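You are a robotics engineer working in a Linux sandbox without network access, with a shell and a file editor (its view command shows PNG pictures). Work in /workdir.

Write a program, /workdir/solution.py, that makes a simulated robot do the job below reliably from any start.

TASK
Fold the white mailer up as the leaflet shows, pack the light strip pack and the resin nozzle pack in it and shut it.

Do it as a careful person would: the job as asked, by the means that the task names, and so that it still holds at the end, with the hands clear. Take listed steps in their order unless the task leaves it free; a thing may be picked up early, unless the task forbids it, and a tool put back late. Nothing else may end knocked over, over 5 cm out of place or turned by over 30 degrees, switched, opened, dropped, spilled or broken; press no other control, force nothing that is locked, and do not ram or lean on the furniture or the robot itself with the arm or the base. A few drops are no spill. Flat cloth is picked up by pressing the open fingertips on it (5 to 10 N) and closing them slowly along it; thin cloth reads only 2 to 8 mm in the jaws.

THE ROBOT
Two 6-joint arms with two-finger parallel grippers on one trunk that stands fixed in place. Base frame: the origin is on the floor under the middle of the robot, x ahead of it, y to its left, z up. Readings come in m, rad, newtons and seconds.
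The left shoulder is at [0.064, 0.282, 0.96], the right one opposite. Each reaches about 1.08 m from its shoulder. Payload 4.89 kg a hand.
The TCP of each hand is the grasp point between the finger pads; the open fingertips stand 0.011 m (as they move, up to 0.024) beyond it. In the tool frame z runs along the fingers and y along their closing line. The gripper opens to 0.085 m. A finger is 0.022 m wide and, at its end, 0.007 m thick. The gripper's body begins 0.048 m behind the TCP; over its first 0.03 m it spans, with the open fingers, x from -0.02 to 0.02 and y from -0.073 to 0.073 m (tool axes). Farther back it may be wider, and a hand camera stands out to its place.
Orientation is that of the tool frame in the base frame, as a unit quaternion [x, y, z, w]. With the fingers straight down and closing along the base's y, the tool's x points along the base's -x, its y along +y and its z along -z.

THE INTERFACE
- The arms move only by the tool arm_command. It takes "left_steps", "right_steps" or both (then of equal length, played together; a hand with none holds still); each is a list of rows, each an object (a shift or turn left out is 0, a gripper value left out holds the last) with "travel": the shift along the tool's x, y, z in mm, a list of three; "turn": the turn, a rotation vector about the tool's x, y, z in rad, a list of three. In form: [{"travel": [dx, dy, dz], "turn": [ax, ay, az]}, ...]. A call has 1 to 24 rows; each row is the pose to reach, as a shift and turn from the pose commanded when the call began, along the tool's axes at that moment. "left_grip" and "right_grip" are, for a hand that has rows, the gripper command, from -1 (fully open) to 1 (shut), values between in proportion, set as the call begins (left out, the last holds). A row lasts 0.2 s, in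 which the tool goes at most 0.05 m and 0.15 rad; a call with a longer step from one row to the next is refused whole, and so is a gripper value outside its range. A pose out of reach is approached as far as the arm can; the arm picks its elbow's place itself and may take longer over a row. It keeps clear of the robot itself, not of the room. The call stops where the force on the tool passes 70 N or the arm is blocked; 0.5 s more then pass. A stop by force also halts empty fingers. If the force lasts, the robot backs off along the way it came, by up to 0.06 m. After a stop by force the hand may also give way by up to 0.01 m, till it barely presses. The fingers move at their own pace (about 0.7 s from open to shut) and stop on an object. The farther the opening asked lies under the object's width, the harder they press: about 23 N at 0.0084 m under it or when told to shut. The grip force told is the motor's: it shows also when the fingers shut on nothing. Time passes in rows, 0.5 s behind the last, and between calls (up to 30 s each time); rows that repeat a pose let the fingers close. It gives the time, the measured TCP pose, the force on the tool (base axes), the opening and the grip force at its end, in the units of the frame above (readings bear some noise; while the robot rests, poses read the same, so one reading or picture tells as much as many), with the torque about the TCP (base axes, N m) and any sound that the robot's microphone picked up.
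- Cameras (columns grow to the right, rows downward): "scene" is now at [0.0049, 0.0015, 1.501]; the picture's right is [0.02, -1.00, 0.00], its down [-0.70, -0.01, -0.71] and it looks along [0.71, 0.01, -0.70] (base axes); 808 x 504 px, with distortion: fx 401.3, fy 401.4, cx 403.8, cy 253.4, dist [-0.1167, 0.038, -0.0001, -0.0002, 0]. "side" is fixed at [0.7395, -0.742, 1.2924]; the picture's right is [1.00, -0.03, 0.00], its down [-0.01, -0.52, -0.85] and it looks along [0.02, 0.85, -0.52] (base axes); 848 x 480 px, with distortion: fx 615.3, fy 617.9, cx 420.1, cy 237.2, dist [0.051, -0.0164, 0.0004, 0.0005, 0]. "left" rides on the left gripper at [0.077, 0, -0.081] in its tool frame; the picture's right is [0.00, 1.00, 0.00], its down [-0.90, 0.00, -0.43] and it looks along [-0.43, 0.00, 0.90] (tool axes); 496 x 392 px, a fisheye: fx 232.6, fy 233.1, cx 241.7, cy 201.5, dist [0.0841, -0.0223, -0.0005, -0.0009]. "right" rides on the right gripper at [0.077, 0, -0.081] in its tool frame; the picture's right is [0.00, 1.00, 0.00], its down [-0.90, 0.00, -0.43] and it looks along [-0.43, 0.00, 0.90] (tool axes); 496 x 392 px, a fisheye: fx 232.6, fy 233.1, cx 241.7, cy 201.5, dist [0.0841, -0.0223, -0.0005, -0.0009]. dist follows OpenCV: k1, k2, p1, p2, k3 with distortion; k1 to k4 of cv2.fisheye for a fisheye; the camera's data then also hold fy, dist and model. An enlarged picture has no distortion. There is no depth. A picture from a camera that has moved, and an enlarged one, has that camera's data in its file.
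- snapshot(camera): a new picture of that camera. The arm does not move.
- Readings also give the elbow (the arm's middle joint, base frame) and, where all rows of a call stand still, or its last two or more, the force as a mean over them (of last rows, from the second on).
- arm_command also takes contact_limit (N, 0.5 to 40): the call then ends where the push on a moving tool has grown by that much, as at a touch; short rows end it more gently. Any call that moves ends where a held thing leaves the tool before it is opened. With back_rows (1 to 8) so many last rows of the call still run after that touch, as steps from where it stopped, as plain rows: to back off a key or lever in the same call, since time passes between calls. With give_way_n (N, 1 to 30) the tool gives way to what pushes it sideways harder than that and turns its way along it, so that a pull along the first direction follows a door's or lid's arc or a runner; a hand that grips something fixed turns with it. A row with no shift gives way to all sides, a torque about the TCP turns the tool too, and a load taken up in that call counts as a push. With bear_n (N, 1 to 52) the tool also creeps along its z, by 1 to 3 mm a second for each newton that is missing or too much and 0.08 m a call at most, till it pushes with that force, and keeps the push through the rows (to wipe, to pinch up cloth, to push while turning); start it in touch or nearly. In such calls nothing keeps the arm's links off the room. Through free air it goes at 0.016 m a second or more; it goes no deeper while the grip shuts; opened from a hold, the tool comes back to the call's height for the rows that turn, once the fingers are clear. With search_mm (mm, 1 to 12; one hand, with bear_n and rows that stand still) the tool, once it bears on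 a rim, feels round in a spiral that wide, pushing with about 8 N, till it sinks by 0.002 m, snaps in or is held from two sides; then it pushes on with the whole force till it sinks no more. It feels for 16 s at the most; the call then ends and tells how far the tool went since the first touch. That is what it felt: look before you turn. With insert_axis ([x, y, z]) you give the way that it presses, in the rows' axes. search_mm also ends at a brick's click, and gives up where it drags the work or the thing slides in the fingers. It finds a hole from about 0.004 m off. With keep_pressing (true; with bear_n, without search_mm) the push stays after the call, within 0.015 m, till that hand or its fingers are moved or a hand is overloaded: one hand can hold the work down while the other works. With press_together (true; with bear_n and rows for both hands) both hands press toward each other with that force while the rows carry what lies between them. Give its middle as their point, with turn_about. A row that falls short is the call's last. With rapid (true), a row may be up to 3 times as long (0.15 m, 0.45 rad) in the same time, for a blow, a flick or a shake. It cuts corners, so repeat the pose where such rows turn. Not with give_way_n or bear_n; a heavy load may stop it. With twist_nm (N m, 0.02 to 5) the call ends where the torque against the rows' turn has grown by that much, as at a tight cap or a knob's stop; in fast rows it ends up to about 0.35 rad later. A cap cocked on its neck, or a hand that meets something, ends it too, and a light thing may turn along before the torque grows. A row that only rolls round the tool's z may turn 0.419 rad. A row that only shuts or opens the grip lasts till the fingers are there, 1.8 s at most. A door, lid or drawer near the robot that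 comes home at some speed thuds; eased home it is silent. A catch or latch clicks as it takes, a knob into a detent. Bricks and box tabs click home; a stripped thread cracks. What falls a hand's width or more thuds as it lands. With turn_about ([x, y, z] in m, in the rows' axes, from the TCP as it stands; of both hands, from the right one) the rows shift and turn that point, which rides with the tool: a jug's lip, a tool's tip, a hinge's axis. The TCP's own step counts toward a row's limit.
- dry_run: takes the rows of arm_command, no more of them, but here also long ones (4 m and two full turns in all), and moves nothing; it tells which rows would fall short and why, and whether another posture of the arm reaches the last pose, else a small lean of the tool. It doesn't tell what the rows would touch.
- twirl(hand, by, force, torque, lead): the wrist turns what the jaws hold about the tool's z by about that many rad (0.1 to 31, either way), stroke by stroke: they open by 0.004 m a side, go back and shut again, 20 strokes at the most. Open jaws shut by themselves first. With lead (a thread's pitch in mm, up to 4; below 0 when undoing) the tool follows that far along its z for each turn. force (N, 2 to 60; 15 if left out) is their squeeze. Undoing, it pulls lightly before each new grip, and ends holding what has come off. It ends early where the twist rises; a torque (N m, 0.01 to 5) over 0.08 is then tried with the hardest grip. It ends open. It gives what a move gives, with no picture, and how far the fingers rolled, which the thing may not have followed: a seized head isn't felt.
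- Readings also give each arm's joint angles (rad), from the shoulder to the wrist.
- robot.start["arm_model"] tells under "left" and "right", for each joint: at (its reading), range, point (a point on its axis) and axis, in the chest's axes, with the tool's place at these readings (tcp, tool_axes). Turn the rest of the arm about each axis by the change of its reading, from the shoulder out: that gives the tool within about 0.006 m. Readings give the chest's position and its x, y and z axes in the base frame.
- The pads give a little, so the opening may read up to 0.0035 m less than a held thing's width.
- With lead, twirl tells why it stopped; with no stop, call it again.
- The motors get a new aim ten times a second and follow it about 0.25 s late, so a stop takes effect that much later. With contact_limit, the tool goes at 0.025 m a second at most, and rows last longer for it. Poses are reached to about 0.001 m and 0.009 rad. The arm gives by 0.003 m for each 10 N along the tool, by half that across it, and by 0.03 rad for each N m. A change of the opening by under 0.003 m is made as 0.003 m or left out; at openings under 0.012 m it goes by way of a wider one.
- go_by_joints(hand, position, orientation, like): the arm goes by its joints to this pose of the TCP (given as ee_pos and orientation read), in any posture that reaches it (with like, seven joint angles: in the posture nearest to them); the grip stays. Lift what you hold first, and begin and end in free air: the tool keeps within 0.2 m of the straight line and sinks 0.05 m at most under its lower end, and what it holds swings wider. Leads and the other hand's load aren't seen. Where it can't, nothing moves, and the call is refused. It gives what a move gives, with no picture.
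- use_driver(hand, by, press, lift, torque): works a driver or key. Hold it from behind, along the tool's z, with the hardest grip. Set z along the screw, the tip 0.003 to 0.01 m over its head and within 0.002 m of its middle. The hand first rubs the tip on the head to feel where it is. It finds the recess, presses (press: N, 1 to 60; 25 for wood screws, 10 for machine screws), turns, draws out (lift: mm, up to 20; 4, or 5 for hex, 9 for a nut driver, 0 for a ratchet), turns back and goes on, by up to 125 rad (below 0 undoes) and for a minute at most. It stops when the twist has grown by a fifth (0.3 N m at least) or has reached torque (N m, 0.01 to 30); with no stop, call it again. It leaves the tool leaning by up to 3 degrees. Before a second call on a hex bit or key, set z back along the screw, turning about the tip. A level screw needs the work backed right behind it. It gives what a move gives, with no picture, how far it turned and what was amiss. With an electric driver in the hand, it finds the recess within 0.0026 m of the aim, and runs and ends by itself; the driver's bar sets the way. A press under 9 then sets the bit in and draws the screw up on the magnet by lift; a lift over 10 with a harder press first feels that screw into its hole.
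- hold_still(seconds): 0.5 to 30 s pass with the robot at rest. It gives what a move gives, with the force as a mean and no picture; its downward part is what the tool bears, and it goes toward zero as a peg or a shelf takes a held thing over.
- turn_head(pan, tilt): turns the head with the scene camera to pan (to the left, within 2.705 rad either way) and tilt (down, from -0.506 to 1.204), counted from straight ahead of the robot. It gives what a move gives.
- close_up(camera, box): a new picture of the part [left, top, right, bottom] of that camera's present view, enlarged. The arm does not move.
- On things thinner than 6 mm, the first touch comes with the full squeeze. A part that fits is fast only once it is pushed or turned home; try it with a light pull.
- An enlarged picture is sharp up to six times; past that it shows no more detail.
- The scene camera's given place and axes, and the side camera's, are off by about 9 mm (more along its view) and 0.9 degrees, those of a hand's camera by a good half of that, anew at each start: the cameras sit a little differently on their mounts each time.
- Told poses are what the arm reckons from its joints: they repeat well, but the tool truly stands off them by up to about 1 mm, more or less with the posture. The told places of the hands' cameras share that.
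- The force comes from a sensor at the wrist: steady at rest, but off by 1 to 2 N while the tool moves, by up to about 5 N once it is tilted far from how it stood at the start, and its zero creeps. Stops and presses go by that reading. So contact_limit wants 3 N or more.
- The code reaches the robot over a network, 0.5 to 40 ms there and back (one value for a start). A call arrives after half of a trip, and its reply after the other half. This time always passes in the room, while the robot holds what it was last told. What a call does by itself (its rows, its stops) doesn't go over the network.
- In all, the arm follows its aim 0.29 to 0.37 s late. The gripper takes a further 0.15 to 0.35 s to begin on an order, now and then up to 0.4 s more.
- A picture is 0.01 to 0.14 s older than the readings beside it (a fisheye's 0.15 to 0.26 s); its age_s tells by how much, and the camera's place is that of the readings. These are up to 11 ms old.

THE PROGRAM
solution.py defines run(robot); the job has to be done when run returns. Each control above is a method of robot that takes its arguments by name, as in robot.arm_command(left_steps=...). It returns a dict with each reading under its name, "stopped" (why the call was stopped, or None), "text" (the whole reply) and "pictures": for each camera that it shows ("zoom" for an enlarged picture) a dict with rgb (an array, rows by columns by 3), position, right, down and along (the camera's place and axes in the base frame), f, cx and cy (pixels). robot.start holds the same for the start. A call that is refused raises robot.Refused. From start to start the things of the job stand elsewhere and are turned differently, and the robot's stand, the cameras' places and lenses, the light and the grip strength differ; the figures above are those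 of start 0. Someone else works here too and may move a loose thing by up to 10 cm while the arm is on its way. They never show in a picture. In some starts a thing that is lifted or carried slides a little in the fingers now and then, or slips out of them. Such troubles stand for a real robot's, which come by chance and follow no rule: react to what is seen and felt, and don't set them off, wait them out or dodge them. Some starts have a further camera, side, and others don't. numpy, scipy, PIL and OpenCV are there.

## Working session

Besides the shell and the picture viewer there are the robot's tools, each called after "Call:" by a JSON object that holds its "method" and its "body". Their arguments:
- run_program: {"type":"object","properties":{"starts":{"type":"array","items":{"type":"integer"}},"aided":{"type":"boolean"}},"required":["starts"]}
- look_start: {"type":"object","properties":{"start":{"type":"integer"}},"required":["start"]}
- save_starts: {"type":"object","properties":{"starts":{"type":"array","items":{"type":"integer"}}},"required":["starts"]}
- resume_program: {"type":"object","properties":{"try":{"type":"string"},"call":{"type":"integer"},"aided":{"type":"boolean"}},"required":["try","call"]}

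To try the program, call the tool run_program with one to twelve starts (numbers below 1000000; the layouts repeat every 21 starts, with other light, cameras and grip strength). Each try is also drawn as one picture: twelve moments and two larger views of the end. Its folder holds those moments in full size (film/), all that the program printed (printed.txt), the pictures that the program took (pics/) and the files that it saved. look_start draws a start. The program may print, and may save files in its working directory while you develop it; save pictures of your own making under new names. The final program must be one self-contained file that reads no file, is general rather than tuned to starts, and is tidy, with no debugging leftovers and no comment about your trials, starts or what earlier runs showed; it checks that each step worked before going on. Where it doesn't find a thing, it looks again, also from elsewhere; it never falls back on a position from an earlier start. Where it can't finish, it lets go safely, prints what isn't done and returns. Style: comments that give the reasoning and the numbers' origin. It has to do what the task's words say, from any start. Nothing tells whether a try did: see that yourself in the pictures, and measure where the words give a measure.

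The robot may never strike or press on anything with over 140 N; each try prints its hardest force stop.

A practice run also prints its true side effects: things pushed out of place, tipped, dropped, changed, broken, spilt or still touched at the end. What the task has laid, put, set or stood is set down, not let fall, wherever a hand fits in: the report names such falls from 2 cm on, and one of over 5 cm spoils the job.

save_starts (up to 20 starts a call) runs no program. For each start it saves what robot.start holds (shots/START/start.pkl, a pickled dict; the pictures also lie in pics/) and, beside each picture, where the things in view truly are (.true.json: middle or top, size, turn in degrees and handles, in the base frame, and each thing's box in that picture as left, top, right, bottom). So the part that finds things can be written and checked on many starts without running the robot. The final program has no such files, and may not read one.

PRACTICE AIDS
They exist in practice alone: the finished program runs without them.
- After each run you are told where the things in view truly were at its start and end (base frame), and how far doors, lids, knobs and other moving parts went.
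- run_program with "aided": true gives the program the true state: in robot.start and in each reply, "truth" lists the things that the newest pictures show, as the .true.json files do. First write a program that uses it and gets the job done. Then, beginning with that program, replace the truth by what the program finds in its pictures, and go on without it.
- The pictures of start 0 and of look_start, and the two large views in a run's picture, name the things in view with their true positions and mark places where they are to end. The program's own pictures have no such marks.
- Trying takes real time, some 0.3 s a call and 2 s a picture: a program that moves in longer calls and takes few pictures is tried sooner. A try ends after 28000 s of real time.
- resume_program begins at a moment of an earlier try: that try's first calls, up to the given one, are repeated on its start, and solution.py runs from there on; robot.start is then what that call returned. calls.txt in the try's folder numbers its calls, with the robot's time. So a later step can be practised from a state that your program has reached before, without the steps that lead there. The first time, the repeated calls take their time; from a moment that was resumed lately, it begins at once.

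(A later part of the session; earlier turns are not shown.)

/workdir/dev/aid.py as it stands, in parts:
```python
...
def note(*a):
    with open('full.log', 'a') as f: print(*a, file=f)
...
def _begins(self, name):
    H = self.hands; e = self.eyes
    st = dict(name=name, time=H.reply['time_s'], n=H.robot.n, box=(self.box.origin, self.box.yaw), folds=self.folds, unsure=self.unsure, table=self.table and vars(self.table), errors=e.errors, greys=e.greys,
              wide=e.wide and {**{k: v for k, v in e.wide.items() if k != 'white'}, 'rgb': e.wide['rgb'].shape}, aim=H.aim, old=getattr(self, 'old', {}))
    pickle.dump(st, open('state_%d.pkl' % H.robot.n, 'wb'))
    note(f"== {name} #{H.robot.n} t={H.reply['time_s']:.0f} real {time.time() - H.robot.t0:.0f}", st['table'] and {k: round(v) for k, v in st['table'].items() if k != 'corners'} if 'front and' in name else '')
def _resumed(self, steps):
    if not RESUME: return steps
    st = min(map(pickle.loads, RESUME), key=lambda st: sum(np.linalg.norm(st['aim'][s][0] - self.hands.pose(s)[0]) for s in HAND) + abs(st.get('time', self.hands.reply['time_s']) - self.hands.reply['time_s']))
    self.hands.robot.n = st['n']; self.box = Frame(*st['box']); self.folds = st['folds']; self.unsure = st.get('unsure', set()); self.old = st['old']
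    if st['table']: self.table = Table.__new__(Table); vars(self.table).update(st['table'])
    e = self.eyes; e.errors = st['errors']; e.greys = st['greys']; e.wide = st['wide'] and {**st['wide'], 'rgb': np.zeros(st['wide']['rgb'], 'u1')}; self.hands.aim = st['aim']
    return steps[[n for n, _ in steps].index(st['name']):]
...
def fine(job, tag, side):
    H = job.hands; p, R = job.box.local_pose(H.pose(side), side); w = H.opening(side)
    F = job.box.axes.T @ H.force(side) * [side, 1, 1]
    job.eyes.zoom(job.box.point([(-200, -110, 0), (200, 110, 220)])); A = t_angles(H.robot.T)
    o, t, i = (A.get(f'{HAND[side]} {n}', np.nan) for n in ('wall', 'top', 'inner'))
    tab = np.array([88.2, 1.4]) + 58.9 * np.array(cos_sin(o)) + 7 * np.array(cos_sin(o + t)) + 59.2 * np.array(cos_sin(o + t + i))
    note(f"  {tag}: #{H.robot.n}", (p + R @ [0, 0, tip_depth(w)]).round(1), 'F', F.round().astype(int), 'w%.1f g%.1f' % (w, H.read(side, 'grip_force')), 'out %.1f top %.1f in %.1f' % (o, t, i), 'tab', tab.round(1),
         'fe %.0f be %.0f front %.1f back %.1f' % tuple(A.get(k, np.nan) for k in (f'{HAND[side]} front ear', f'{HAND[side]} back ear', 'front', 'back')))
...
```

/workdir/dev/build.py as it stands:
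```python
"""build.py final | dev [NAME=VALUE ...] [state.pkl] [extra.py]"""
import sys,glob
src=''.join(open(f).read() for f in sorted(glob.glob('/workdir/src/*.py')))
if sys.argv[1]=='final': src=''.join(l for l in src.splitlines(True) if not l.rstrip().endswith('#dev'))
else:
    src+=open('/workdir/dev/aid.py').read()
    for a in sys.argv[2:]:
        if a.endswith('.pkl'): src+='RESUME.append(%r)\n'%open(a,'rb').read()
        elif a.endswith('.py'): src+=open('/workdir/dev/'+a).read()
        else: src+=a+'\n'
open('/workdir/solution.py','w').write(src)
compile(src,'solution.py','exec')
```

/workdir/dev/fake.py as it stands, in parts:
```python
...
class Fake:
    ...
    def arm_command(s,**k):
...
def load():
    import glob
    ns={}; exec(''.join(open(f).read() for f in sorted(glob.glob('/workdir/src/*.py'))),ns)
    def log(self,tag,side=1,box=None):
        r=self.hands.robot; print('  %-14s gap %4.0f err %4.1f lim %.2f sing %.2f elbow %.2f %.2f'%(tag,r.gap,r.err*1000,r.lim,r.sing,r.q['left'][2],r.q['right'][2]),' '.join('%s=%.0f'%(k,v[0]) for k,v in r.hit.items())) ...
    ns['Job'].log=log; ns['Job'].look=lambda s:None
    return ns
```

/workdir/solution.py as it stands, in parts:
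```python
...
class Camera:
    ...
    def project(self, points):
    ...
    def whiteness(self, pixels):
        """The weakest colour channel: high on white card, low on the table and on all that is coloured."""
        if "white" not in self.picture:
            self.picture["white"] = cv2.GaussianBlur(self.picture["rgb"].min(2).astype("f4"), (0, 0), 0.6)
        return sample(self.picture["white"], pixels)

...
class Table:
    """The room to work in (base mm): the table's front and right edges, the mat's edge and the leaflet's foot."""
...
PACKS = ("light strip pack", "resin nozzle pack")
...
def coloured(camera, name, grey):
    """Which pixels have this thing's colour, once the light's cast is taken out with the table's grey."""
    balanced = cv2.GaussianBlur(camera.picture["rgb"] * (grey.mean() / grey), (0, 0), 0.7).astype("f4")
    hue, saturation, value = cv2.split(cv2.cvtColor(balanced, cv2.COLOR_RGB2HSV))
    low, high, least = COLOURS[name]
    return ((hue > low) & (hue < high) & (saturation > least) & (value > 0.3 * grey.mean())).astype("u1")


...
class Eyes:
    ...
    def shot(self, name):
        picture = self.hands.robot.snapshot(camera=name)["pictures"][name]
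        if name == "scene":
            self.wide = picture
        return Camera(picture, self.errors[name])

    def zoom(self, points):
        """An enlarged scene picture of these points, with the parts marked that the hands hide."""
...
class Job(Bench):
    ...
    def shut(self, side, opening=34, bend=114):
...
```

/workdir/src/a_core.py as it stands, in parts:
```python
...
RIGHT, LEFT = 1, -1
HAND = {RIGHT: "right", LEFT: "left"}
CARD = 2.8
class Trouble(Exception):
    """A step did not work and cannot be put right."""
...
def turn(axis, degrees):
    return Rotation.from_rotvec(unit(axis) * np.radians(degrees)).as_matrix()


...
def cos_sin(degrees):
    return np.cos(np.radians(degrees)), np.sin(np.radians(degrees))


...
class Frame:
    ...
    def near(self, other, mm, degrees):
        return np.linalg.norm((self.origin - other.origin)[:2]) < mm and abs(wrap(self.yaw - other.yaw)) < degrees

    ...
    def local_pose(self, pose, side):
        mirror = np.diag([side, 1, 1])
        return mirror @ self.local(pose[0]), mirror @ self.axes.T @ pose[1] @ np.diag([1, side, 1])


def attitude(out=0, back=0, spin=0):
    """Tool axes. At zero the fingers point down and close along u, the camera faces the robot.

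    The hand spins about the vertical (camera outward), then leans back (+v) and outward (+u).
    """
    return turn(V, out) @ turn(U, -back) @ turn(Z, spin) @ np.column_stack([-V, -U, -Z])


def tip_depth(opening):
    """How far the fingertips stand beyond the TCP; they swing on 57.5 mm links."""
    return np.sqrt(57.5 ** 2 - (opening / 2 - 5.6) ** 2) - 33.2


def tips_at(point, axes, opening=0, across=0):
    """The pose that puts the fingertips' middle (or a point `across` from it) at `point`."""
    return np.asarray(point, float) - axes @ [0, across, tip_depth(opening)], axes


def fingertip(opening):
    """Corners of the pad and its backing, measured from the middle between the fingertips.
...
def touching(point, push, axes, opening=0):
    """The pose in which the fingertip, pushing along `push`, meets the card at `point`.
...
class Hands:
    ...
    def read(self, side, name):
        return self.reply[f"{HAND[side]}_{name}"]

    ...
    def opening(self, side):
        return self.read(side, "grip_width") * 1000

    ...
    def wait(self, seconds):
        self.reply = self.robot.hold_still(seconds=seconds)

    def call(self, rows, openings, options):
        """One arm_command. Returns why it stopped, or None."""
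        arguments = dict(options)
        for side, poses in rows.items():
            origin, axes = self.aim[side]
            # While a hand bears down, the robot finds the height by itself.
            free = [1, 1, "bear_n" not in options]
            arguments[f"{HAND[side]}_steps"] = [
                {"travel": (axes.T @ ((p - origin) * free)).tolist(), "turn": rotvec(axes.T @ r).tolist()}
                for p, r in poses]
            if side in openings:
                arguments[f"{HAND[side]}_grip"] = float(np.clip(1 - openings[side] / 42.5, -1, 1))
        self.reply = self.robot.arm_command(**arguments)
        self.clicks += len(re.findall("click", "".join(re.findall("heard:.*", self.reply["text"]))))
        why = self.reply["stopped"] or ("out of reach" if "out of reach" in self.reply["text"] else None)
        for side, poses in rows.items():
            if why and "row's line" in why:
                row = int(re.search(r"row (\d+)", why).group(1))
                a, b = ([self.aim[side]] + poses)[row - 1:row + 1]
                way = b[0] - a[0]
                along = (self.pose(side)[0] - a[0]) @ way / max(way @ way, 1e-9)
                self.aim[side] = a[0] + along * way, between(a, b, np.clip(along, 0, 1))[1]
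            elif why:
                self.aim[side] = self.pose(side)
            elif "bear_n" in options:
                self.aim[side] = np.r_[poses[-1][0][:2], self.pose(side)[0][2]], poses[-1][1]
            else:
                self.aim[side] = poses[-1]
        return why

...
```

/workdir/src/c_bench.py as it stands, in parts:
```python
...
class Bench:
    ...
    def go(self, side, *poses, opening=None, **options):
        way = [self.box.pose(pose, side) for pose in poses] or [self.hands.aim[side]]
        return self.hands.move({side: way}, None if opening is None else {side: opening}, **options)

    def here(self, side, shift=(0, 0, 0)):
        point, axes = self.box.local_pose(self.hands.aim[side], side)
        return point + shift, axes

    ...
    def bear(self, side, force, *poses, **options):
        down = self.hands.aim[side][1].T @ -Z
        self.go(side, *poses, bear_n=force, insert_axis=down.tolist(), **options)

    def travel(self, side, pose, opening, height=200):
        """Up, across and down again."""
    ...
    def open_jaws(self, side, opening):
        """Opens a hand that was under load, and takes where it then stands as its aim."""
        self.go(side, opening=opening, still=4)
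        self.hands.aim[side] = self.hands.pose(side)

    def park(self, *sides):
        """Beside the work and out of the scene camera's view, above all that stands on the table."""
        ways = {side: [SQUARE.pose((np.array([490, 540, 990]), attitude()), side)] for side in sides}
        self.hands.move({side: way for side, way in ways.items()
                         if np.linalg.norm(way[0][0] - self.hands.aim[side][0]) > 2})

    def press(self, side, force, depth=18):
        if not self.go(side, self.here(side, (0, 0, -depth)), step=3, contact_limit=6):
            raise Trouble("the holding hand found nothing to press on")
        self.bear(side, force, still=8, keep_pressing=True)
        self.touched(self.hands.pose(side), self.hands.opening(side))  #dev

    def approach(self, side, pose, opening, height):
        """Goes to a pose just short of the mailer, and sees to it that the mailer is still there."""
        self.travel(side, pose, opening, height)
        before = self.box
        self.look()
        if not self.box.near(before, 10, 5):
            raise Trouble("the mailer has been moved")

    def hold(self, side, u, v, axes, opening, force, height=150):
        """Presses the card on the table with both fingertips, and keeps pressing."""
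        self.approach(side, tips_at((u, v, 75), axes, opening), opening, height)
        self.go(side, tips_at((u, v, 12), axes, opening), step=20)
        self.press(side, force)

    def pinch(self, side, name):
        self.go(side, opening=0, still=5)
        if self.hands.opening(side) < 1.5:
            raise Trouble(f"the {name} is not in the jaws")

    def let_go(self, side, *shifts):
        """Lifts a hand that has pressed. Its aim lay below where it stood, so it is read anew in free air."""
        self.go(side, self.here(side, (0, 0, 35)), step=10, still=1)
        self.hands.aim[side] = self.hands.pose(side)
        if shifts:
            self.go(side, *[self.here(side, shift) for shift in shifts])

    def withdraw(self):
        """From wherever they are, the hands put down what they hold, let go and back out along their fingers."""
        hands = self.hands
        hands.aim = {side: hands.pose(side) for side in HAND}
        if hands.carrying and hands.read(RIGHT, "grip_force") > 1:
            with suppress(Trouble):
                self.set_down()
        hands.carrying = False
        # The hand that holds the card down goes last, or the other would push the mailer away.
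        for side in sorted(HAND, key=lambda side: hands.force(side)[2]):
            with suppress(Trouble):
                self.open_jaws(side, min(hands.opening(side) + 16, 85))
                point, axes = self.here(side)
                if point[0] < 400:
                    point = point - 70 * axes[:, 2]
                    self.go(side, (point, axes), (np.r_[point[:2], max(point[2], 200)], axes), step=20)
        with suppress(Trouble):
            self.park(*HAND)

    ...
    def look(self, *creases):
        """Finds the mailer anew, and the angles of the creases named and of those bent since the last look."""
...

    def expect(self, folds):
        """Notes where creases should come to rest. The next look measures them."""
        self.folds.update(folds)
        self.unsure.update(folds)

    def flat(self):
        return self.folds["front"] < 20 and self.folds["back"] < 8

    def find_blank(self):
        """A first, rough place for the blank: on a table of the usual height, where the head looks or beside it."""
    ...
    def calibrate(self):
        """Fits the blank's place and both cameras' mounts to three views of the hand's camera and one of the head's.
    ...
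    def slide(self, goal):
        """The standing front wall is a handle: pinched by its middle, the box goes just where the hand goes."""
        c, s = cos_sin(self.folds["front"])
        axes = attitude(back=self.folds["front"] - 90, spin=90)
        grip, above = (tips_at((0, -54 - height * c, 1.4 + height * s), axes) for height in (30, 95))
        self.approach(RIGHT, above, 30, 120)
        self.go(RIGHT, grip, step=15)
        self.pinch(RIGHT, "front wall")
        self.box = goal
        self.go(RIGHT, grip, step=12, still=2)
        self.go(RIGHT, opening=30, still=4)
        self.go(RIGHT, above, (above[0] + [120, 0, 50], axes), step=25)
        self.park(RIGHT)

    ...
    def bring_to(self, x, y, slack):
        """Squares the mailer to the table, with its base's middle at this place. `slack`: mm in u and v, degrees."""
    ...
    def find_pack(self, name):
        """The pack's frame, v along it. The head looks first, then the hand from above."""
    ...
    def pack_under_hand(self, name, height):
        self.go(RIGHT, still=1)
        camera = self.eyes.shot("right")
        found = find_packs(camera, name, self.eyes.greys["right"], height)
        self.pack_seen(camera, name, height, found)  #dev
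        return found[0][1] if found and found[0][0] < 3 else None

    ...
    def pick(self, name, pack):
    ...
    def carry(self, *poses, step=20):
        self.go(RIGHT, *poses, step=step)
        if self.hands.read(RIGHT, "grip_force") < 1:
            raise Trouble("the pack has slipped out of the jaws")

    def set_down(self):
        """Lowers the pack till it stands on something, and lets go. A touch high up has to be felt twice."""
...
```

```bash
cd /workdir && cp -r src /tmp/src_058 && cat > src/d_job.py <<'EOF'


# ------------------------------------------------------------------------------------------------
# The job. Places follow from the mailer's shape above: the end walls stand at v = -54 and 54, the
# ears hinge at u = 84.8, the side walls at 88.2, the rim is 60.6 high, and the upright lid's tuck
# flap hinges at 164.9. The hands lean so that linkage and camera clear the card and the other hand.

# A crease of this card springs back by about 60 degrees from the farthest that it was bent (by
# half, if that was less than 120), and by less when it is held there for ten seconds.
SPRING_BACK = 60


class Job(Bench):
    def __init__(self, robot):
        super().__init__(robot)
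        self.clicks_before = {}

    def fold(self, crease, bend, top, least, limit):
        """Bends a crease to `top` degrees, and on toward `limit` if it then rests at under `least`."""
        for _ in range(3):
            if self.folds[crease] >= least:
                return
            self.expect({crease: max(top - SPRING_BACK, top / 2)})
            bend(top)
            self.look()
            top = min(top + least + 4 - self.folds[crease], limit)
        if self.folds[crease] < least - 5:
            raise Trouble(f"the {crease} does not stay folded")

    def to_edge(self):
        """With the base's middle 22 mm inside the table's edge, fingers get under the front wall and both flaps."""
        # The left flap reaches out 213 mm and has to stay off the mat. Once it is folded, the mailer moves
        # farther left: the right wrist then works low and wide, and needs that room beside the counter.
        y = self.table.left - (185 if self.locked(LEFT) else 238)
        # A finger goes under the flap at u = 178, where each degree of skew takes 3 mm of the overhang.
        self.bring_to(self.table.front + 22, y, (10, 3, 1.5) if self.folds["front"] > 60 else (10, 4, 2.6))

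    def reach_under(self, side, u, edge):
        """Brings the shut fingers under card that overhangs the table up to v = edge."""
        axes = attitude(out=30, back=-35)
        self.travel(side, touching(np.array([u, edge - 20, -24]), Z, axes), 0)
        self.go(side, touching(np.array([u, edge + 12, -24]), Z, axes), step=15)

    def hold_flap(self, side):
        """Holds the mailer by the flat side flap, out of the way of walls and ears."""
        self.hold(side, 182, 12, attitude(out=5, spin=90), 50, 30)

    # ---- leaflet, picture 1: the blank lies flat, the lid away from the robot

    def lay_out(self):
        self.park(*HAND)
        if self.table is None:
            self.find_blank()
            self.calibrate()
            self.table = Table(self.eyes.shot("scene"), self.box)
        self.to_edge()
        # All folding happens here, so this is where the cameras have to be exact.
        self.calibrate()

    # ---- picture 2: front and back wall

    def end_walls(self):
        self.to_edge()
        if self.folds["front"] < 80:
            if self.folds["back"] < 22 and self.folds["front"] < 20:
                self.crease_back()
            self.press_base()
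            self.fold("front", self.front_wall, 146, 80, 153)
            self.hold_flap(LEFT)
            self.let_go(RIGHT, (0, 0, 60), (100, 0, 100))
        else:
            self.hold_flap(LEFT)
        self.look()
        # Past 151 degrees the lid would strike the front wall.
        self.fold("back", self.back_wall, 145, 80, 151)
        self.let_go(LEFT, (30, 0, 100))

    def crease_back(self):
        """No finger gets under the lid while it lies flat. So the back wall is held down and the overhanging
        front is lifted by 75 degrees: laid down again, the blank keeps its lid 30 degrees up."""
        def under(angle):
            c, s = cos_sin(angle)
            return touching(np.array([35, 54 - 152 * c, 1.4 + 152 * s]), s * V + c * Z, attitude(out=30, back=-35))

        self.hold(LEFT, 40, 90, attitude(out=10, spin=90), 24, 20)
        self.reach_under(RIGHT, 35, -113)
        self.expect({"back": 31})
        self.go(RIGHT, *map(under, np.linspace(0, 75, 12)), step=12, still=5)
        self.log('base up', RIGHT)  #dev
        self.go(RIGHT, *map(under, np.linspace(75, 20, 6)), step=20)
        self.go(RIGHT, self.here(RIGHT, (0, -45, 0)))
        self.let_go(LEFT, (80, 0, 140))

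    def press_base(self):
        """The lid's weight may have tipped the base up: the fingers bring it down along an arc about the crease."""
        arc = [tips_at((32, 65 - 42 * c, 3 + 42 * s), attitude(), 60) for c, s in map(cos_sin, (60, 45, 30, 12))]
        self.travel(RIGHT, (arc[0][0] + 40 * Z, attitude()), 60, height=220)
        self.go(RIGHT, *arc, step=6)
        self.press(RIGHT, 28)
        self.check_place("back", mm=20)

    def front_wall(self, top):
        def push(angle):
            c, s = cos_sin(angle)
            return touching(np.array([35, -54 - 45 * c, 1.4 + 45 * s]), s * V + c * Z,
                            attitude(out=30, back=np.interp(angle, (30, 130), (-35, -15))))

        self.reach_under(LEFT, 35, -113)
        self.go(LEFT, *map(push, np.linspace(0, 130, 14)), step=8, still=2)
        self.overbend(LEFT, push, -1, top)
        self.go(LEFT, self.here(LEFT, (20, -30, 30)), self.here(LEFT, (150, -30, 100)))

    def back_wall(self, top):
        def push(angle, u=50):
            # The fingers start under the lid's far end, where the gap is widest, and slide down toward the wall.
            c, s = cos_sin(angle)
            radius = np.interp(angle, (45, 85, 130), (180, 145, 70))
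            return touching(np.array([u, 54 + radius * c, 1.4 + radius * s]), -s * V + c * Z,
                            attitude(out=np.interp(angle, (110, 145), (58, 35)),
                                     back=np.interp(angle, (30, 70, 100), (-10, 22, 10))))

        self.travel(RIGHT, push(16, 120), 0)
        self.go(RIGHT, push(16), step=20)
        self.go(RIGHT, *map(push, np.linspace(16, 130, 20)), step=12, still=2)
        self.overbend(RIGHT, push, 1, top)
        self.go(RIGHT, self.here(RIGHT, (130, 0, 20)))

    def overbend(self, side, push, end, top):
        """Bends a wall on from 130 degrees until the fingertip, as measured, holds it at `top`.

        From 130 degrees on the ears meet the flaps and push back, and the arm gives under that load.
        """
        asked = 130
        for _ in range(5):
            point, axes = self.box.local_pose(self.hands.pose(side), side)
            corners = point + axes @ [0, 0, tip_depth(0)] + fingertip(0) @ axes.T
            outward, up = end * corners[:, 1] - 54, corners[:, 2] - 1.4
            reached = np.degrees(np.arctan2(up, outward) + 1.4 / np.hypot(up, outward)).max()
            if reached > top - 0.7 or np.linalg.norm(self.hands.force(side)) > 30:
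                break
            way = np.linspace(asked, asked + (top - reached) * 1.2, 4)
            self.go(side, *map(push, way[1:]), step=3, still=3)
            asked = way[-1]
        self.log('over %.1f %.1f' % (asked, reached), side)  #dev
        self.hands.wait(12)
        self.go(side, *map(push, np.linspace(asked, 70, 14)), step=15)

    # ---- picture 3: the four ears

    def ears(self, side):
        self.to_edge()
        self.hold_flap(-side)
        self.look("front", "back")
        for end, name in ((1, "back"), (-1, "front")):
            # From 65 degrees on, the rising side wall pushes an ear the rest of the way.
            self.fold(f"{HAND[side]} {name} ear", partial(self.ear, side, end), 150, 65, 165)
        self.let_go(-side, (30, 0, 100))

    def ear(self, side, end, top):
        def push(angle):
            c, s = cos_sin(angle)
            radius = np.interp(angle, (70, 110), (42, 36))
            if end < 0:
                axes = attitude(out=np.interp(angle, (0, 90, 140), (15, 25, 20)),
                                back=np.interp(angle, (0, 90, 140), (-15, -5, 5)))
            else:
                axes = attitude(out=np.interp(angle, (40, 90, 140), (45, 32, 20)),
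                                back=np.interp(angle, (0, 40, 90, 140), (12, 8, -7, -17)))
            point, axes = touching(np.array([84.8 + radius * c, end * (54 - radius * s), 10]),
                                   -s * U - end * c * V, axes)
            # A push high up would fold the wall instead of the ear: the fingertip runs 3 mm over the card.
            lowest = (point + axes @ [0, 0, tip_depth(0)] + fingertip(0) @ axes.T)[:, 2].min()
            return point + Z * (CARD + 3.2 - lowest), axes

        # Overbending the wall leaves its ears up to 25 degrees bent back; the fingers come down behind that.
        start = push(-48)
        self.travel(side, (start[0] + [50, 0, 30], start[1]), 0, height=130)
        self.go(side, start, step=20)
        self.go(side, *map(push, np.linspace(-48, 90, 10)), step=6)
        self.go(side, *map(push, np.linspace(90, top, 6)), step=5, still=3)
        self.hands.wait(5)
        self.go(side, *map(push, np.linspace(top, 60, 8)), step=8)
        self.go(side, self.here(side, (60, 0, 50)))

    # ---- pictures 4 and 5: the side walls go up, roll in over the ears and lock in the base

    def locked(self, side):
        """The tabs cannot be seen in their slots, but they click as they go home."""
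        return self.hands.clicks > self.clicks_before.get(side, np.inf)

    def side_wall(self, side):
        wall = f"{HAND[side]} wall"
        if not self.locked(side):
            self.to_edge()
            self.hold(-side, 46, -3, attitude(out=11, spin=90), 24, 24)
            # At 33 degrees there is room for the open hand behind the flap.
            self.fold(wall, partial(self.raise_side, side), 93, 33, 100)
            self.roll_side(side)
            self.lock(side)
        self.folds.update({f"{HAND[side]} {name}": 90 for name in ("top", "inner", "front ear", "back ear")})
        self.expect({wall: 90, "front": 88, "back": 86})
        self.look()
        if not self.locked(side) or self.folds[wall] < 80:
            raise Trouble(f"the {wall} has not locked")

    def raise_side(self, side, top):
        """Lifts the flap by the part that overhangs the table, so that it stays half up."""
        def push(angle):
            c, s = cos_sin(angle)
            return touching(np.array([88.2 + 90 * c, np.interp(angle, (20, 60), (-38, -25)), 1.4 + 90 * s]),
                            -s * U + c * Z, attitude(out=30, back=-35))

        self.reach_under(side, 178, -50)
        self.go(side, *map(push, np.linspace(0, 50, 6)), step=10)
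        self.go(side, *map(push, np.linspace(50, top, 6)), step=6, still=10)
        self.log('side up', side)  #dev
        self.go(side, *map(push, np.linspace(top, 33, 6)), step=15)
        self.go(side, self.here(side, (40, -50, 0)))

    def roll_side(self, side):
        """The inboard finger of the open hand rolls the flap up and over; the other comes to stand outside it."""
        def push(angle):
            """`angle` counts on from the outer wall's 90 degrees through both top creases."""
            outer, roll = min(angle, 90), max(angle - 90, 0)
            place = np.array([88.2, 10, 1.4])
            for length, slope in ((58.9, outer), (7, outer + roll / 2),
                                  (np.interp(roll, (0, 90, 120, 135), (36, 30, 35, 44)), outer + roll)):
                c, s = cos_sin(slope)
                place = place + length * np.array([c, 0, s])
            out = np.interp(angle, (40, 90, 135, 180, 210, 225), (58, 50, 40, 25, 15, 8))
            return touching(place, -s * U + c * Z, attitude(out=out, back=-38), 40)

        first = min(35, self.folds[f"{HAND[side]} wall"] - 9)
        start = push(first)
        self.travel(side, (start[0] + [30, 0, 15], start[1]), 40, height=170)
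        self.go(side, start, step=20)
        self.go(side, *map(push, np.r_[np.linspace(first, 90, 5), np.linspace(90, 225, 13)]), step=7, still=2)
        self.fine('rolled', side)  #dev

    def lock(self, side):
        """The jaws draw the inner wall upright, and the palm presses the top strip till the tabs click."""
        self.clicks_before[side] = self.hands.clicks
        # Leaning 38 degrees, the palm meets the 62 mm high wall before the fingertips meet the base.
        axes = attitude(back=-38)
        # The inner finger keeps its place behind the card while the hand moves to the wall's middle, u = 84.7.
        self.go(side, tips_at((69.6, 18, 20), axes, 40), step=4, still=2)
        self.go(side, tips_at((79, 18, 19), axes, 22), opening=22, step=3, still=2)
        self.go(side, tips_at((84.7, 18, 22), axes, 12), opening=12, step=3, still=4)
        self.go(side, self.here(side, (0, 0, -15)), step=2, contact_limit=6)
        self.fine('touch', side)  #dev
        self.clamp(side)
        self.bear(side, 25, still=14, keep_pressing=True)
        self.fine('bear', side)  #dev
        self.let_go(-side, (0, 0, 60), (130, -20, 110))
        if not self.locked(side) and not self.locked(-side):
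            self.square_walls(-side)
        if self.locked(side) and self.folds["lid"] > -5:
            self.lid_back(-side)
        for force in (32, 40, 46):
            if not self.locked(side):
                self.bear(side, 5, opening=13, still=8)
                self.clamp(side)
                self.bear(side, force, still=20)
                self.fine('bear', side)  #dev
            if not self.locked(side):
                # Tabs that were drawn too far spring back across their slots.
                self.bear(side, force, opening=13, still=20)
                self.fine('open', side)  #dev
        self.unclamp(side)

    def clamp(self, side):
        """The tabs stand over their slots once the jaws read under 10 mm. A harder grip would only brake the press."""
        asked = 8.7
        for _ in range(4):
            self.go(side, opening=asked, still=7)
            if self.locked(side) or self.hands.opening(side) < 10:
                return
            asked -= self.hands.opening(side) - 9.2

    def square_walls(self, side):
        """End walls that lean outward lift their ears' tips, and these keep the top strip from going down.
        The free hand pinches the two tips on its own side and brings them down: that squares both walls."""
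        axes = attitude(back=-33)
        self.travel(side, tips_at((89, 8, 22), axes, 36), 36, height=130)
        self.go(side, tips_at((86, 8, 22), axes), opening=0, step=2, still=5)
        self.go(side, self.here(side, (0, 0, -17)), step=1, contact_limit=12)
        self.fine('ears down', -side)  #dev
        self.unclamp(side)
        self.fine('ears off', -side)  #dev

    def unclamp(self, side):
        self.open_jaws(side, 36)
        self.let_go(side)
        point = np.r_[self.here(side)[0][:2], 130]
        self.go(side, (point, attitude(back=-15)), (point + [110, 0, 20], attitude(back=-15)), step=25)

    def lid_back(self, side):
        """Bends the lid till it rests 10 degrees back, clear of the other flap and of the hands over the box."""
        def push(angle):
            c, s = cos_sin(angle)
            return touching(np.array([50, 54 + 85 * c, 60.6 + 85 * s]), s * V - c * Z, attitude(out=25, back=-25))

        self.travel(side, push(108), 0, height=170)
        self.expect({"lid": -10})
        self.go(side, *map(push, np.linspace(108, 53, 7)), step=10, still=10)
        self.log('lid back', side)  #dev
        self.go(side, push(85), push(108), (push(108)[0] + [120, -30, 20], push(108)[1]))

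    # ---- the packs go in side by side

    def inboard(self):
        """The whole box stands on the table, and far enough from the trunk for the hands to lean over it."""
        self.bring_to(max(690, self.table.front + 62), max(self.table.left - 238, -20), (25, 24, 8))

    def packed(self, name):
        """Whether the head sees the pack's colour through the box's mouth; a pack inside fills a tenth of it."""
        mouth = self.box.point([(-76, -50, 61), (76, -50, 61), (76, 50, 61), (-76, 50, 61)])
        camera = self.eyes.zoom(mouth)
        inside = np.zeros(camera.picture["rgb"].shape[:2], "u1")
        cv2.fillConvexPoly(inside, camera.project(mouth).astype("i4"), 1)
        share = (coloured(camera, name, self.eyes.greys["scene"]) & inside).sum() / inside.sum()
        note('  share', name, round(share, 3))  #dev
        return share > 0.04

    def pack_in(self, name):
        self.inboard()
        if self.packed(name):
            return
        second = any(self.packed(other) for other in PACKS if other != name)
        if second:
            self.nudge()
        self.pick(name, self.find_pack(name))
        # The linkage is 122 mm wide at the rim's height, the mouth 160: the hand has 20 mm to either side.
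        axes, u = attitude(back=-15), -20 if second else 19
        point, held = self.here(RIGHT)
        # Low over the table, so that a slip does no harm: round the lid's wing, and up only beside the wall.
        clear = max(point[0], 235)
        self.carry((np.array([clear, *point[1:]]), held), tips_at((clear, -8, 34), axes, 48),
                   tips_at((175, -8, 34), axes, 48))
        self.pack_under_hand(name, self.box.origin[2] + 25)  #dev
        self.look()
        self.carry(self.here(RIGHT, (0, 0, 54)), tips_at((u, -8, 88), axes, 48), tips_at((u, 3, 84), axes, 48))
        self.feel_to(RIGHT, tips_at((u, 5, 42), axes, 48), 6)
        self.set_down()
        self.pack_under_hand(name, self.box.origin[2] + CARD)  #dev
        self.go(RIGHT, tips_at((235, -8, 110), axes))
        self.look()
        if not self.packed(name):
            raise Trouble(f"the {name} is not in the box")

    def nudge(self):
        """The open hand fits only into the middle of the box, so the first pack is pushed aside.

        It ends at u = 70, short of where the lid's wing comes down.
        """
        axes = attitude(back=-15)
        self.approach(RIGHT, tips_at((-24, -5, 80), axes), 0, 120)
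        if not self.go(RIGHT, tips_at((-24, 5, 32), axes), tips_at((-24, 5, 9), axes), step=4, contact_limit=5):
            self.go(RIGHT, tips_at((10, 5, 9), axes), step=4, still=2, contact_limit=8)
        self.go(RIGHT, self.here(RIGHT, (-4, 0, 3)), self.here(RIGHT, (-4, 0, 80)), step=15)
        self.go(RIGHT, tips_at((235, -8, 110), axes))

    # ---- picture 6: the lid's wings and its tuck flap

    def hold_tuck(self, side):
        """Pinches the tuck flap, stands the lid upright and presses it on the back wall: that holds lid and box."""
        axes = attitude(back=-5, spin=90)
        grip = tips_at((20, 54, 183), axes)
        lid = self.folds["back"] + self.folds["lid"] - 90
        astride = on_lid(grip, lid)[0]
        self.approach(side, (astride + [0, 6, 45], axes), 70, astride[2] + 45)
        self.feel_to(side, (astride, axes), 6)
        self.pinch(side, "tuck flap")
        self.expect({"lid": -2, "tuck": 4})
        self.go(side, *[(on_lid(grip, angle)[0], axes) for angle in np.linspace(lid, 0, 4)], step=8)
        self.bear(side, 12, still=6, keep_pressing=True)
        self.look()

    def wings(self, side):
        self.inboard()
        self.hold_tuck(-side)
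        # A wing that rests at under 80 degrees would come down on the side wall.
        self.fold(f"{HAND[side]} wing", partial(self.wing, side), 152, 80, 165)
        self.open_jaws(-side, 50)
        self.let_go(-side, (0, 0, 25), (170, -60, 35))
        self.expect({"lid": -5, "tuck": 0})

    def wing(self, side, top):
        def push(angle):
            c, s = cos_sin(angle)
            axes = turn(Z, np.interp(angle, (0, 90, 150), (15, -15, -45))) @ attitude(out=65)
            return touching(np.array([77.1 + 36 * c, 54 - 36 * s, 118]), -s * U - c * V, axes)

        start = push(-40)
        self.travel(side, (start[0] + [60, 10, 20], start[1]), 0, height=170)
        self.go(side, start, step=20)
        self.go(side, *map(push, np.linspace(-40, 90, 10)), step=6)
        self.go(side, *map(push, np.linspace(90, top, 6)), step=5, still=3)
        self.hands.wait(10)
        self.go(side, *map(push, np.linspace(top, 65, 8)), step=8)
        self.go(side, self.here(side, (70, -10, 20)))

    def bend_tuck(self, top):
        """The pinching hand tips forward about the crease; the lid leans back 20 degrees to keep the wrist clear."""
        def pose(angle):
            hinge, swing = np.array([20, 54, 164.9]), turn(U, angle)
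            return on_lid(tips_at(hinge + swing @ (18 * Z), swing @ attitude(back=-5, spin=90)), -20 * angle / top)

        self.hold_tuck(RIGHT)
        self.hands.aim[RIGHT] = self.hands.pose(RIGHT)
        self.expect({"lid": -9, "tuck": top / 2})
        self.go(RIGHT, *map(pose, np.linspace(0, top, 12)), step=15)
        self.log('tuck bent', RIGHT)  #dev
        self.hands.wait(10)
        self.go(RIGHT, *map(pose, np.linspace(top, top - 55, 6)), step=15)
        self.open_jaws(RIGHT, 24)
        point, axes = self.here(RIGHT)
        self.go(RIGHT, (point - 50 * axes[:, 2], axes), step=15)
        self.go(RIGHT, self.here(RIGHT, (150, 0, 20)))

    # ---- picture 7: shut

    def close(self):
        if self.folds["lid"] < 45:
            self.inboard()
            # The left hand holds the box by the top of its wall, leaning out of the lid's way.
            self.approach(LEFT, tips_at((91, -3, 74), attitude(out=32, spin=90), 70), 70, 130)
            self.press(LEFT, 25, depth=26)
            self.check_place()
            # Half a right angle is enough for a fingertip to take the tuck flap from above.
            self.fold("tuck", self.bend_tuck, 102, 35, 108)
            self.tuck_in()
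            self.let_go(LEFT, (120, 0, 80))
        else:
            self.look()
            self.travel(RIGHT, on_top(50, 0), 34)
            self.go(RIGHT, on_top(72, 0), on_top(86, 5), step=5)
        # The lid comes to lie on the ears and the front wall at 92 degrees. Held there, its crease sets.
        self.go(RIGHT, on_top(93, 5), step=2, contact_limit=15, still=2)
        self.log('lid home', RIGHT)  #dev
        self.hands.wait(10)
        self.go(RIGHT, self.here(RIGHT, (0, 0, 25)), step=5)
        self.go(RIGHT, self.here(RIGHT, (200, 0, 100)))
        self.park(*HAND)
        self.hands.wait(10)
        self.look()
        if not self.lid_is_down():
            raise Trouble("the lid is not shut")

    def tuck_in(self, opening=34, bend=114):
        """Brings the lid down with the tuck flap held at 114 degrees, so that it passes inside the front wall."""
        def on_tuck(lid, tuck, axes, radius):
            c, s = cos_sin(lid + tuck)
            hinge = on_lid((np.array([0, 54, 164.9]), axes), lid)[0]
            return touching(hinge + radius * np.array([0, -s, c]), np.array([0, -c, -s]), axes, opening)

        def astride(lid, lean):
            """One fingertip on the tuck flap and one on the lid: the corner between them cannot open."""
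            axes = attitude(back=lean, spin=90)
            point = on_tuck(lid, bend, axes, 30)[0]
            outside, along_tuck = turn(U, lid) @ V, turn(U, lid + bend) @ Z
            rear = point + axes @ [0, -opening / 2, tip_depth(opening)]
            gap = (rear - LID_HINGE) @ outside - CARD / 2
            return point - along_tuck * gap / (along_tuck @ outside), axes

        way = [on_tuck(lid, tuck, attitude(back=lean, spin=90), 34)
               for lid, tuck, lean in np.linspace((-8, 15, -8), (8, bend, 0), 10)]
        self.travel(RIGHT, way[0], opening, height=240)
        self.expect({"lid": 0, "tuck": 55})
        self.go(RIGHT, *way, step=6)
        self.go(RIGHT, *[astride(lid, min(0, 38 - lid)) for lid in np.linspace(8, 68, 13)], step=6, still=2)
        self.log('lid 68', RIGHT)  #dev
        # At 68 degrees the flap's edge is 10 mm below the rim. The front finger lifts off, the rear one goes on.
        self.go(RIGHT, *[on_top(*pair) for pair in np.linspace((68, -30), (72, 0), 5)], step=5, still=2)
        self.go(RIGHT, *[on_top(*pair) for pair in np.linspace((72, 0), (86, 5), 4)], step=5, still=2)
        self.folds.update({"lid": 90, "tuck": 90})
        self.unsure.clear()

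    def lid_is_down(self):
        """A lid that stands 4 degrees open shows the shaded tuck flap where its own front strip should be."""
        strips = self.box.point([[(u, v, 62) for u in range(-60, 61, 10)] for v in (0, -45)])
        camera = self.eyes.zoom(np.vstack(strips))
        middle, front = np.median(camera.whiteness(camera.project(strips)), axis=1)
        note('  lid', middle, front)  #dev
        return front > 0.88 * middle and not any(map(self.packed, PACKS))

    def steps(self):
        return [("lay the blank at the table's edge", self.lay_out),
                ("fold the front and back walls", self.end_walls),
                *[(f"fold the {HAND[side]} ears", partial(self.ears, side)) for side in HAND],
                *[(f"fold and lock the {HAND[side]} wall", partial(self.side_wall, side)) for side in (LEFT, RIGHT)],
                *[(f"pack the {name}", partial(self.pack_in, name)) for name in PACKS],
                *[(f"fold the lid's {HAND[side]} wing", partial(self.wings, side)) for side in HAND],
                ("shut the lid", self.close)]


LID_HINGE = np.array([0, 54, 60.6])


def on_lid(pose, angle):
    """A pose written for the upright lid, carried along as the lid closes by `angle`."""
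    swing = turn(U, angle)
    return LID_HINGE + swing @ (pose[0] - LID_HINGE), swing @ pose[1]


def on_top(angle, lean):
    """The pose with the rear finger on the lid, 73 mm from its hinge, and the front one 34 mm nearer the edge."""
    rear = on_lid((np.array([0, 54 + CARD / 2, 134]), np.eye(3)), angle)[0]
    return tips_at(rear, attitude(back=lean, spin=90), 34, -17)


def run(robot):
    """Each step begins by looking and skips what is done, so after a trouble it is simply tried again."""
    job = Job(robot)
    steps, troubles = job.steps(), 0
    steps = job.resumed(steps)  #dev
    while steps:
        name, step = steps[0]
        try:
            job.begins(name)  #dev
            step()
            steps, troubles = steps[1:], 0
        except Trouble as trouble:
            troubles += 1
            print(f"While trying to {name}: {trouble}.")
            job.troubled()  #dev
            job.withdraw()
            if troubles > 3:
                print("Not done:", "; ".join(name for name, _ in steps))
                return
    print("The mailer is folded, packed and shut.")
EOF
python3 - <<'EOF'
p='src/c_bench.py'; s=open(p).read()
a=s.index('    def approach(self, side'); b=s.index('    def pinch(self')
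s=s[:a]+'''    def approach(self, side, pose, opening, height):
        """Goes to a pose just short of the mailer, and sees to it that the mailer is still there."""
        self.travel(side, pose, opening, height)
        self.check_place()

    def feel_to(self, side, pose, limit):
        """A last stretch through what should be free air; it ends at a push of `limit` newtons."""
        if self.go(side, pose, step=5, contact_limit=limit):
            raise Trouble("something is in the hand's way")

    def hold(self, side, u, v, axes, opening, force, height=150):
        """Presses the card on the table with both fingertips, and keeps pressing."""
        self.approach(side, tips_at((u, v, 75), axes, opening), opening, height)
        self.feel_to(side, tips_at((u, v, 12), axes, opening), 12)
        self.press(side, force)
        self.check_place()

'''+s[b:]
s=s.replace('''    def expect(self, folds):''','''    def check_place(self, *creases, mm=10):
        """Looks, and gives up the present move if the mailer is not where that move was planned for."""
        before = self.box
        self.look(*creases)
        if not self.box.near(before, mm, mm / 2):
            raise Trouble("the mailer has been moved")

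    def expect(self, folds):''')
s=s.replace('''        self.go(RIGHT, grip, step=15)
        self.pinch''','''        self.feel_to(RIGHT, grip, 8)
        self.pinch''')
s=s.replace('''            with suppress(Trouble):
                self.set_down()
''','''            with suppress(Trouble):
                point, axes = self.here(RIGHT)
                if not self.flat() and point[0] < 170:
                    # From over the box, the pack goes back to the table beside it.
                    self.carry(*[(np.array([u, point[1], z]), axes) for u, z in ((point[0], 110), (235, 110), (235, 55))])
                self.set_down()
''')
open(p,'w').write(s)
p='src/a_core.py'; s=open(p).read()
s=s.replace('''        self.reply = self.robot.arm_command(**arguments)
''','''        try:
            self.reply = self.robot.arm_command(**arguments)
        except self.robot.Refused as refusal:
            raise Trouble(f"a move was refused ({refusal})") from refusal
''')
open(p,'w').write(s)
p='dev/aid.py'; s=open(p).read()
s=s.replace("aim=H.aim, old=","aim=H.aim, clicks=(H.clicks, self.clicks_before), old=")
s=s.replace("    if st['table']: self.table","    self.hands.clicks, self.clicks_before = st.get('clicks', (0, {}))\n    if st['table']: self.table")
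open(p,'w').write(s)
EOF
python3 dev/build.py final && python3 -m pyflakes solution.py; python3 dev/build.py dev MAX_TROUBLES=2; sed -i 's/s.ev=\[\]/s.ev=[]; s.locked=lambda side: False/' dev/simclear.py; python3 dev/simclear.py 0 | head -3
```

```text
0 590 287 1024 R(279,300) L(299,140) d d | bad 0
1 640 137 1091 R(279,280) d d | bad 0
2 590 237 1052 d d | bad 0
python3.13: No module named pyflakes
```

```bash
cd /workdir && ls && wc -l src/*.py solution.py
```

```text
dev
pics
runs
shots
solution.py
src
start0
   212 src/a_core.py
   433 src/b_vision.py
   436 src/c_bench.py
   531 src/d_job.py
  1728 solution.py
  3340 total
```

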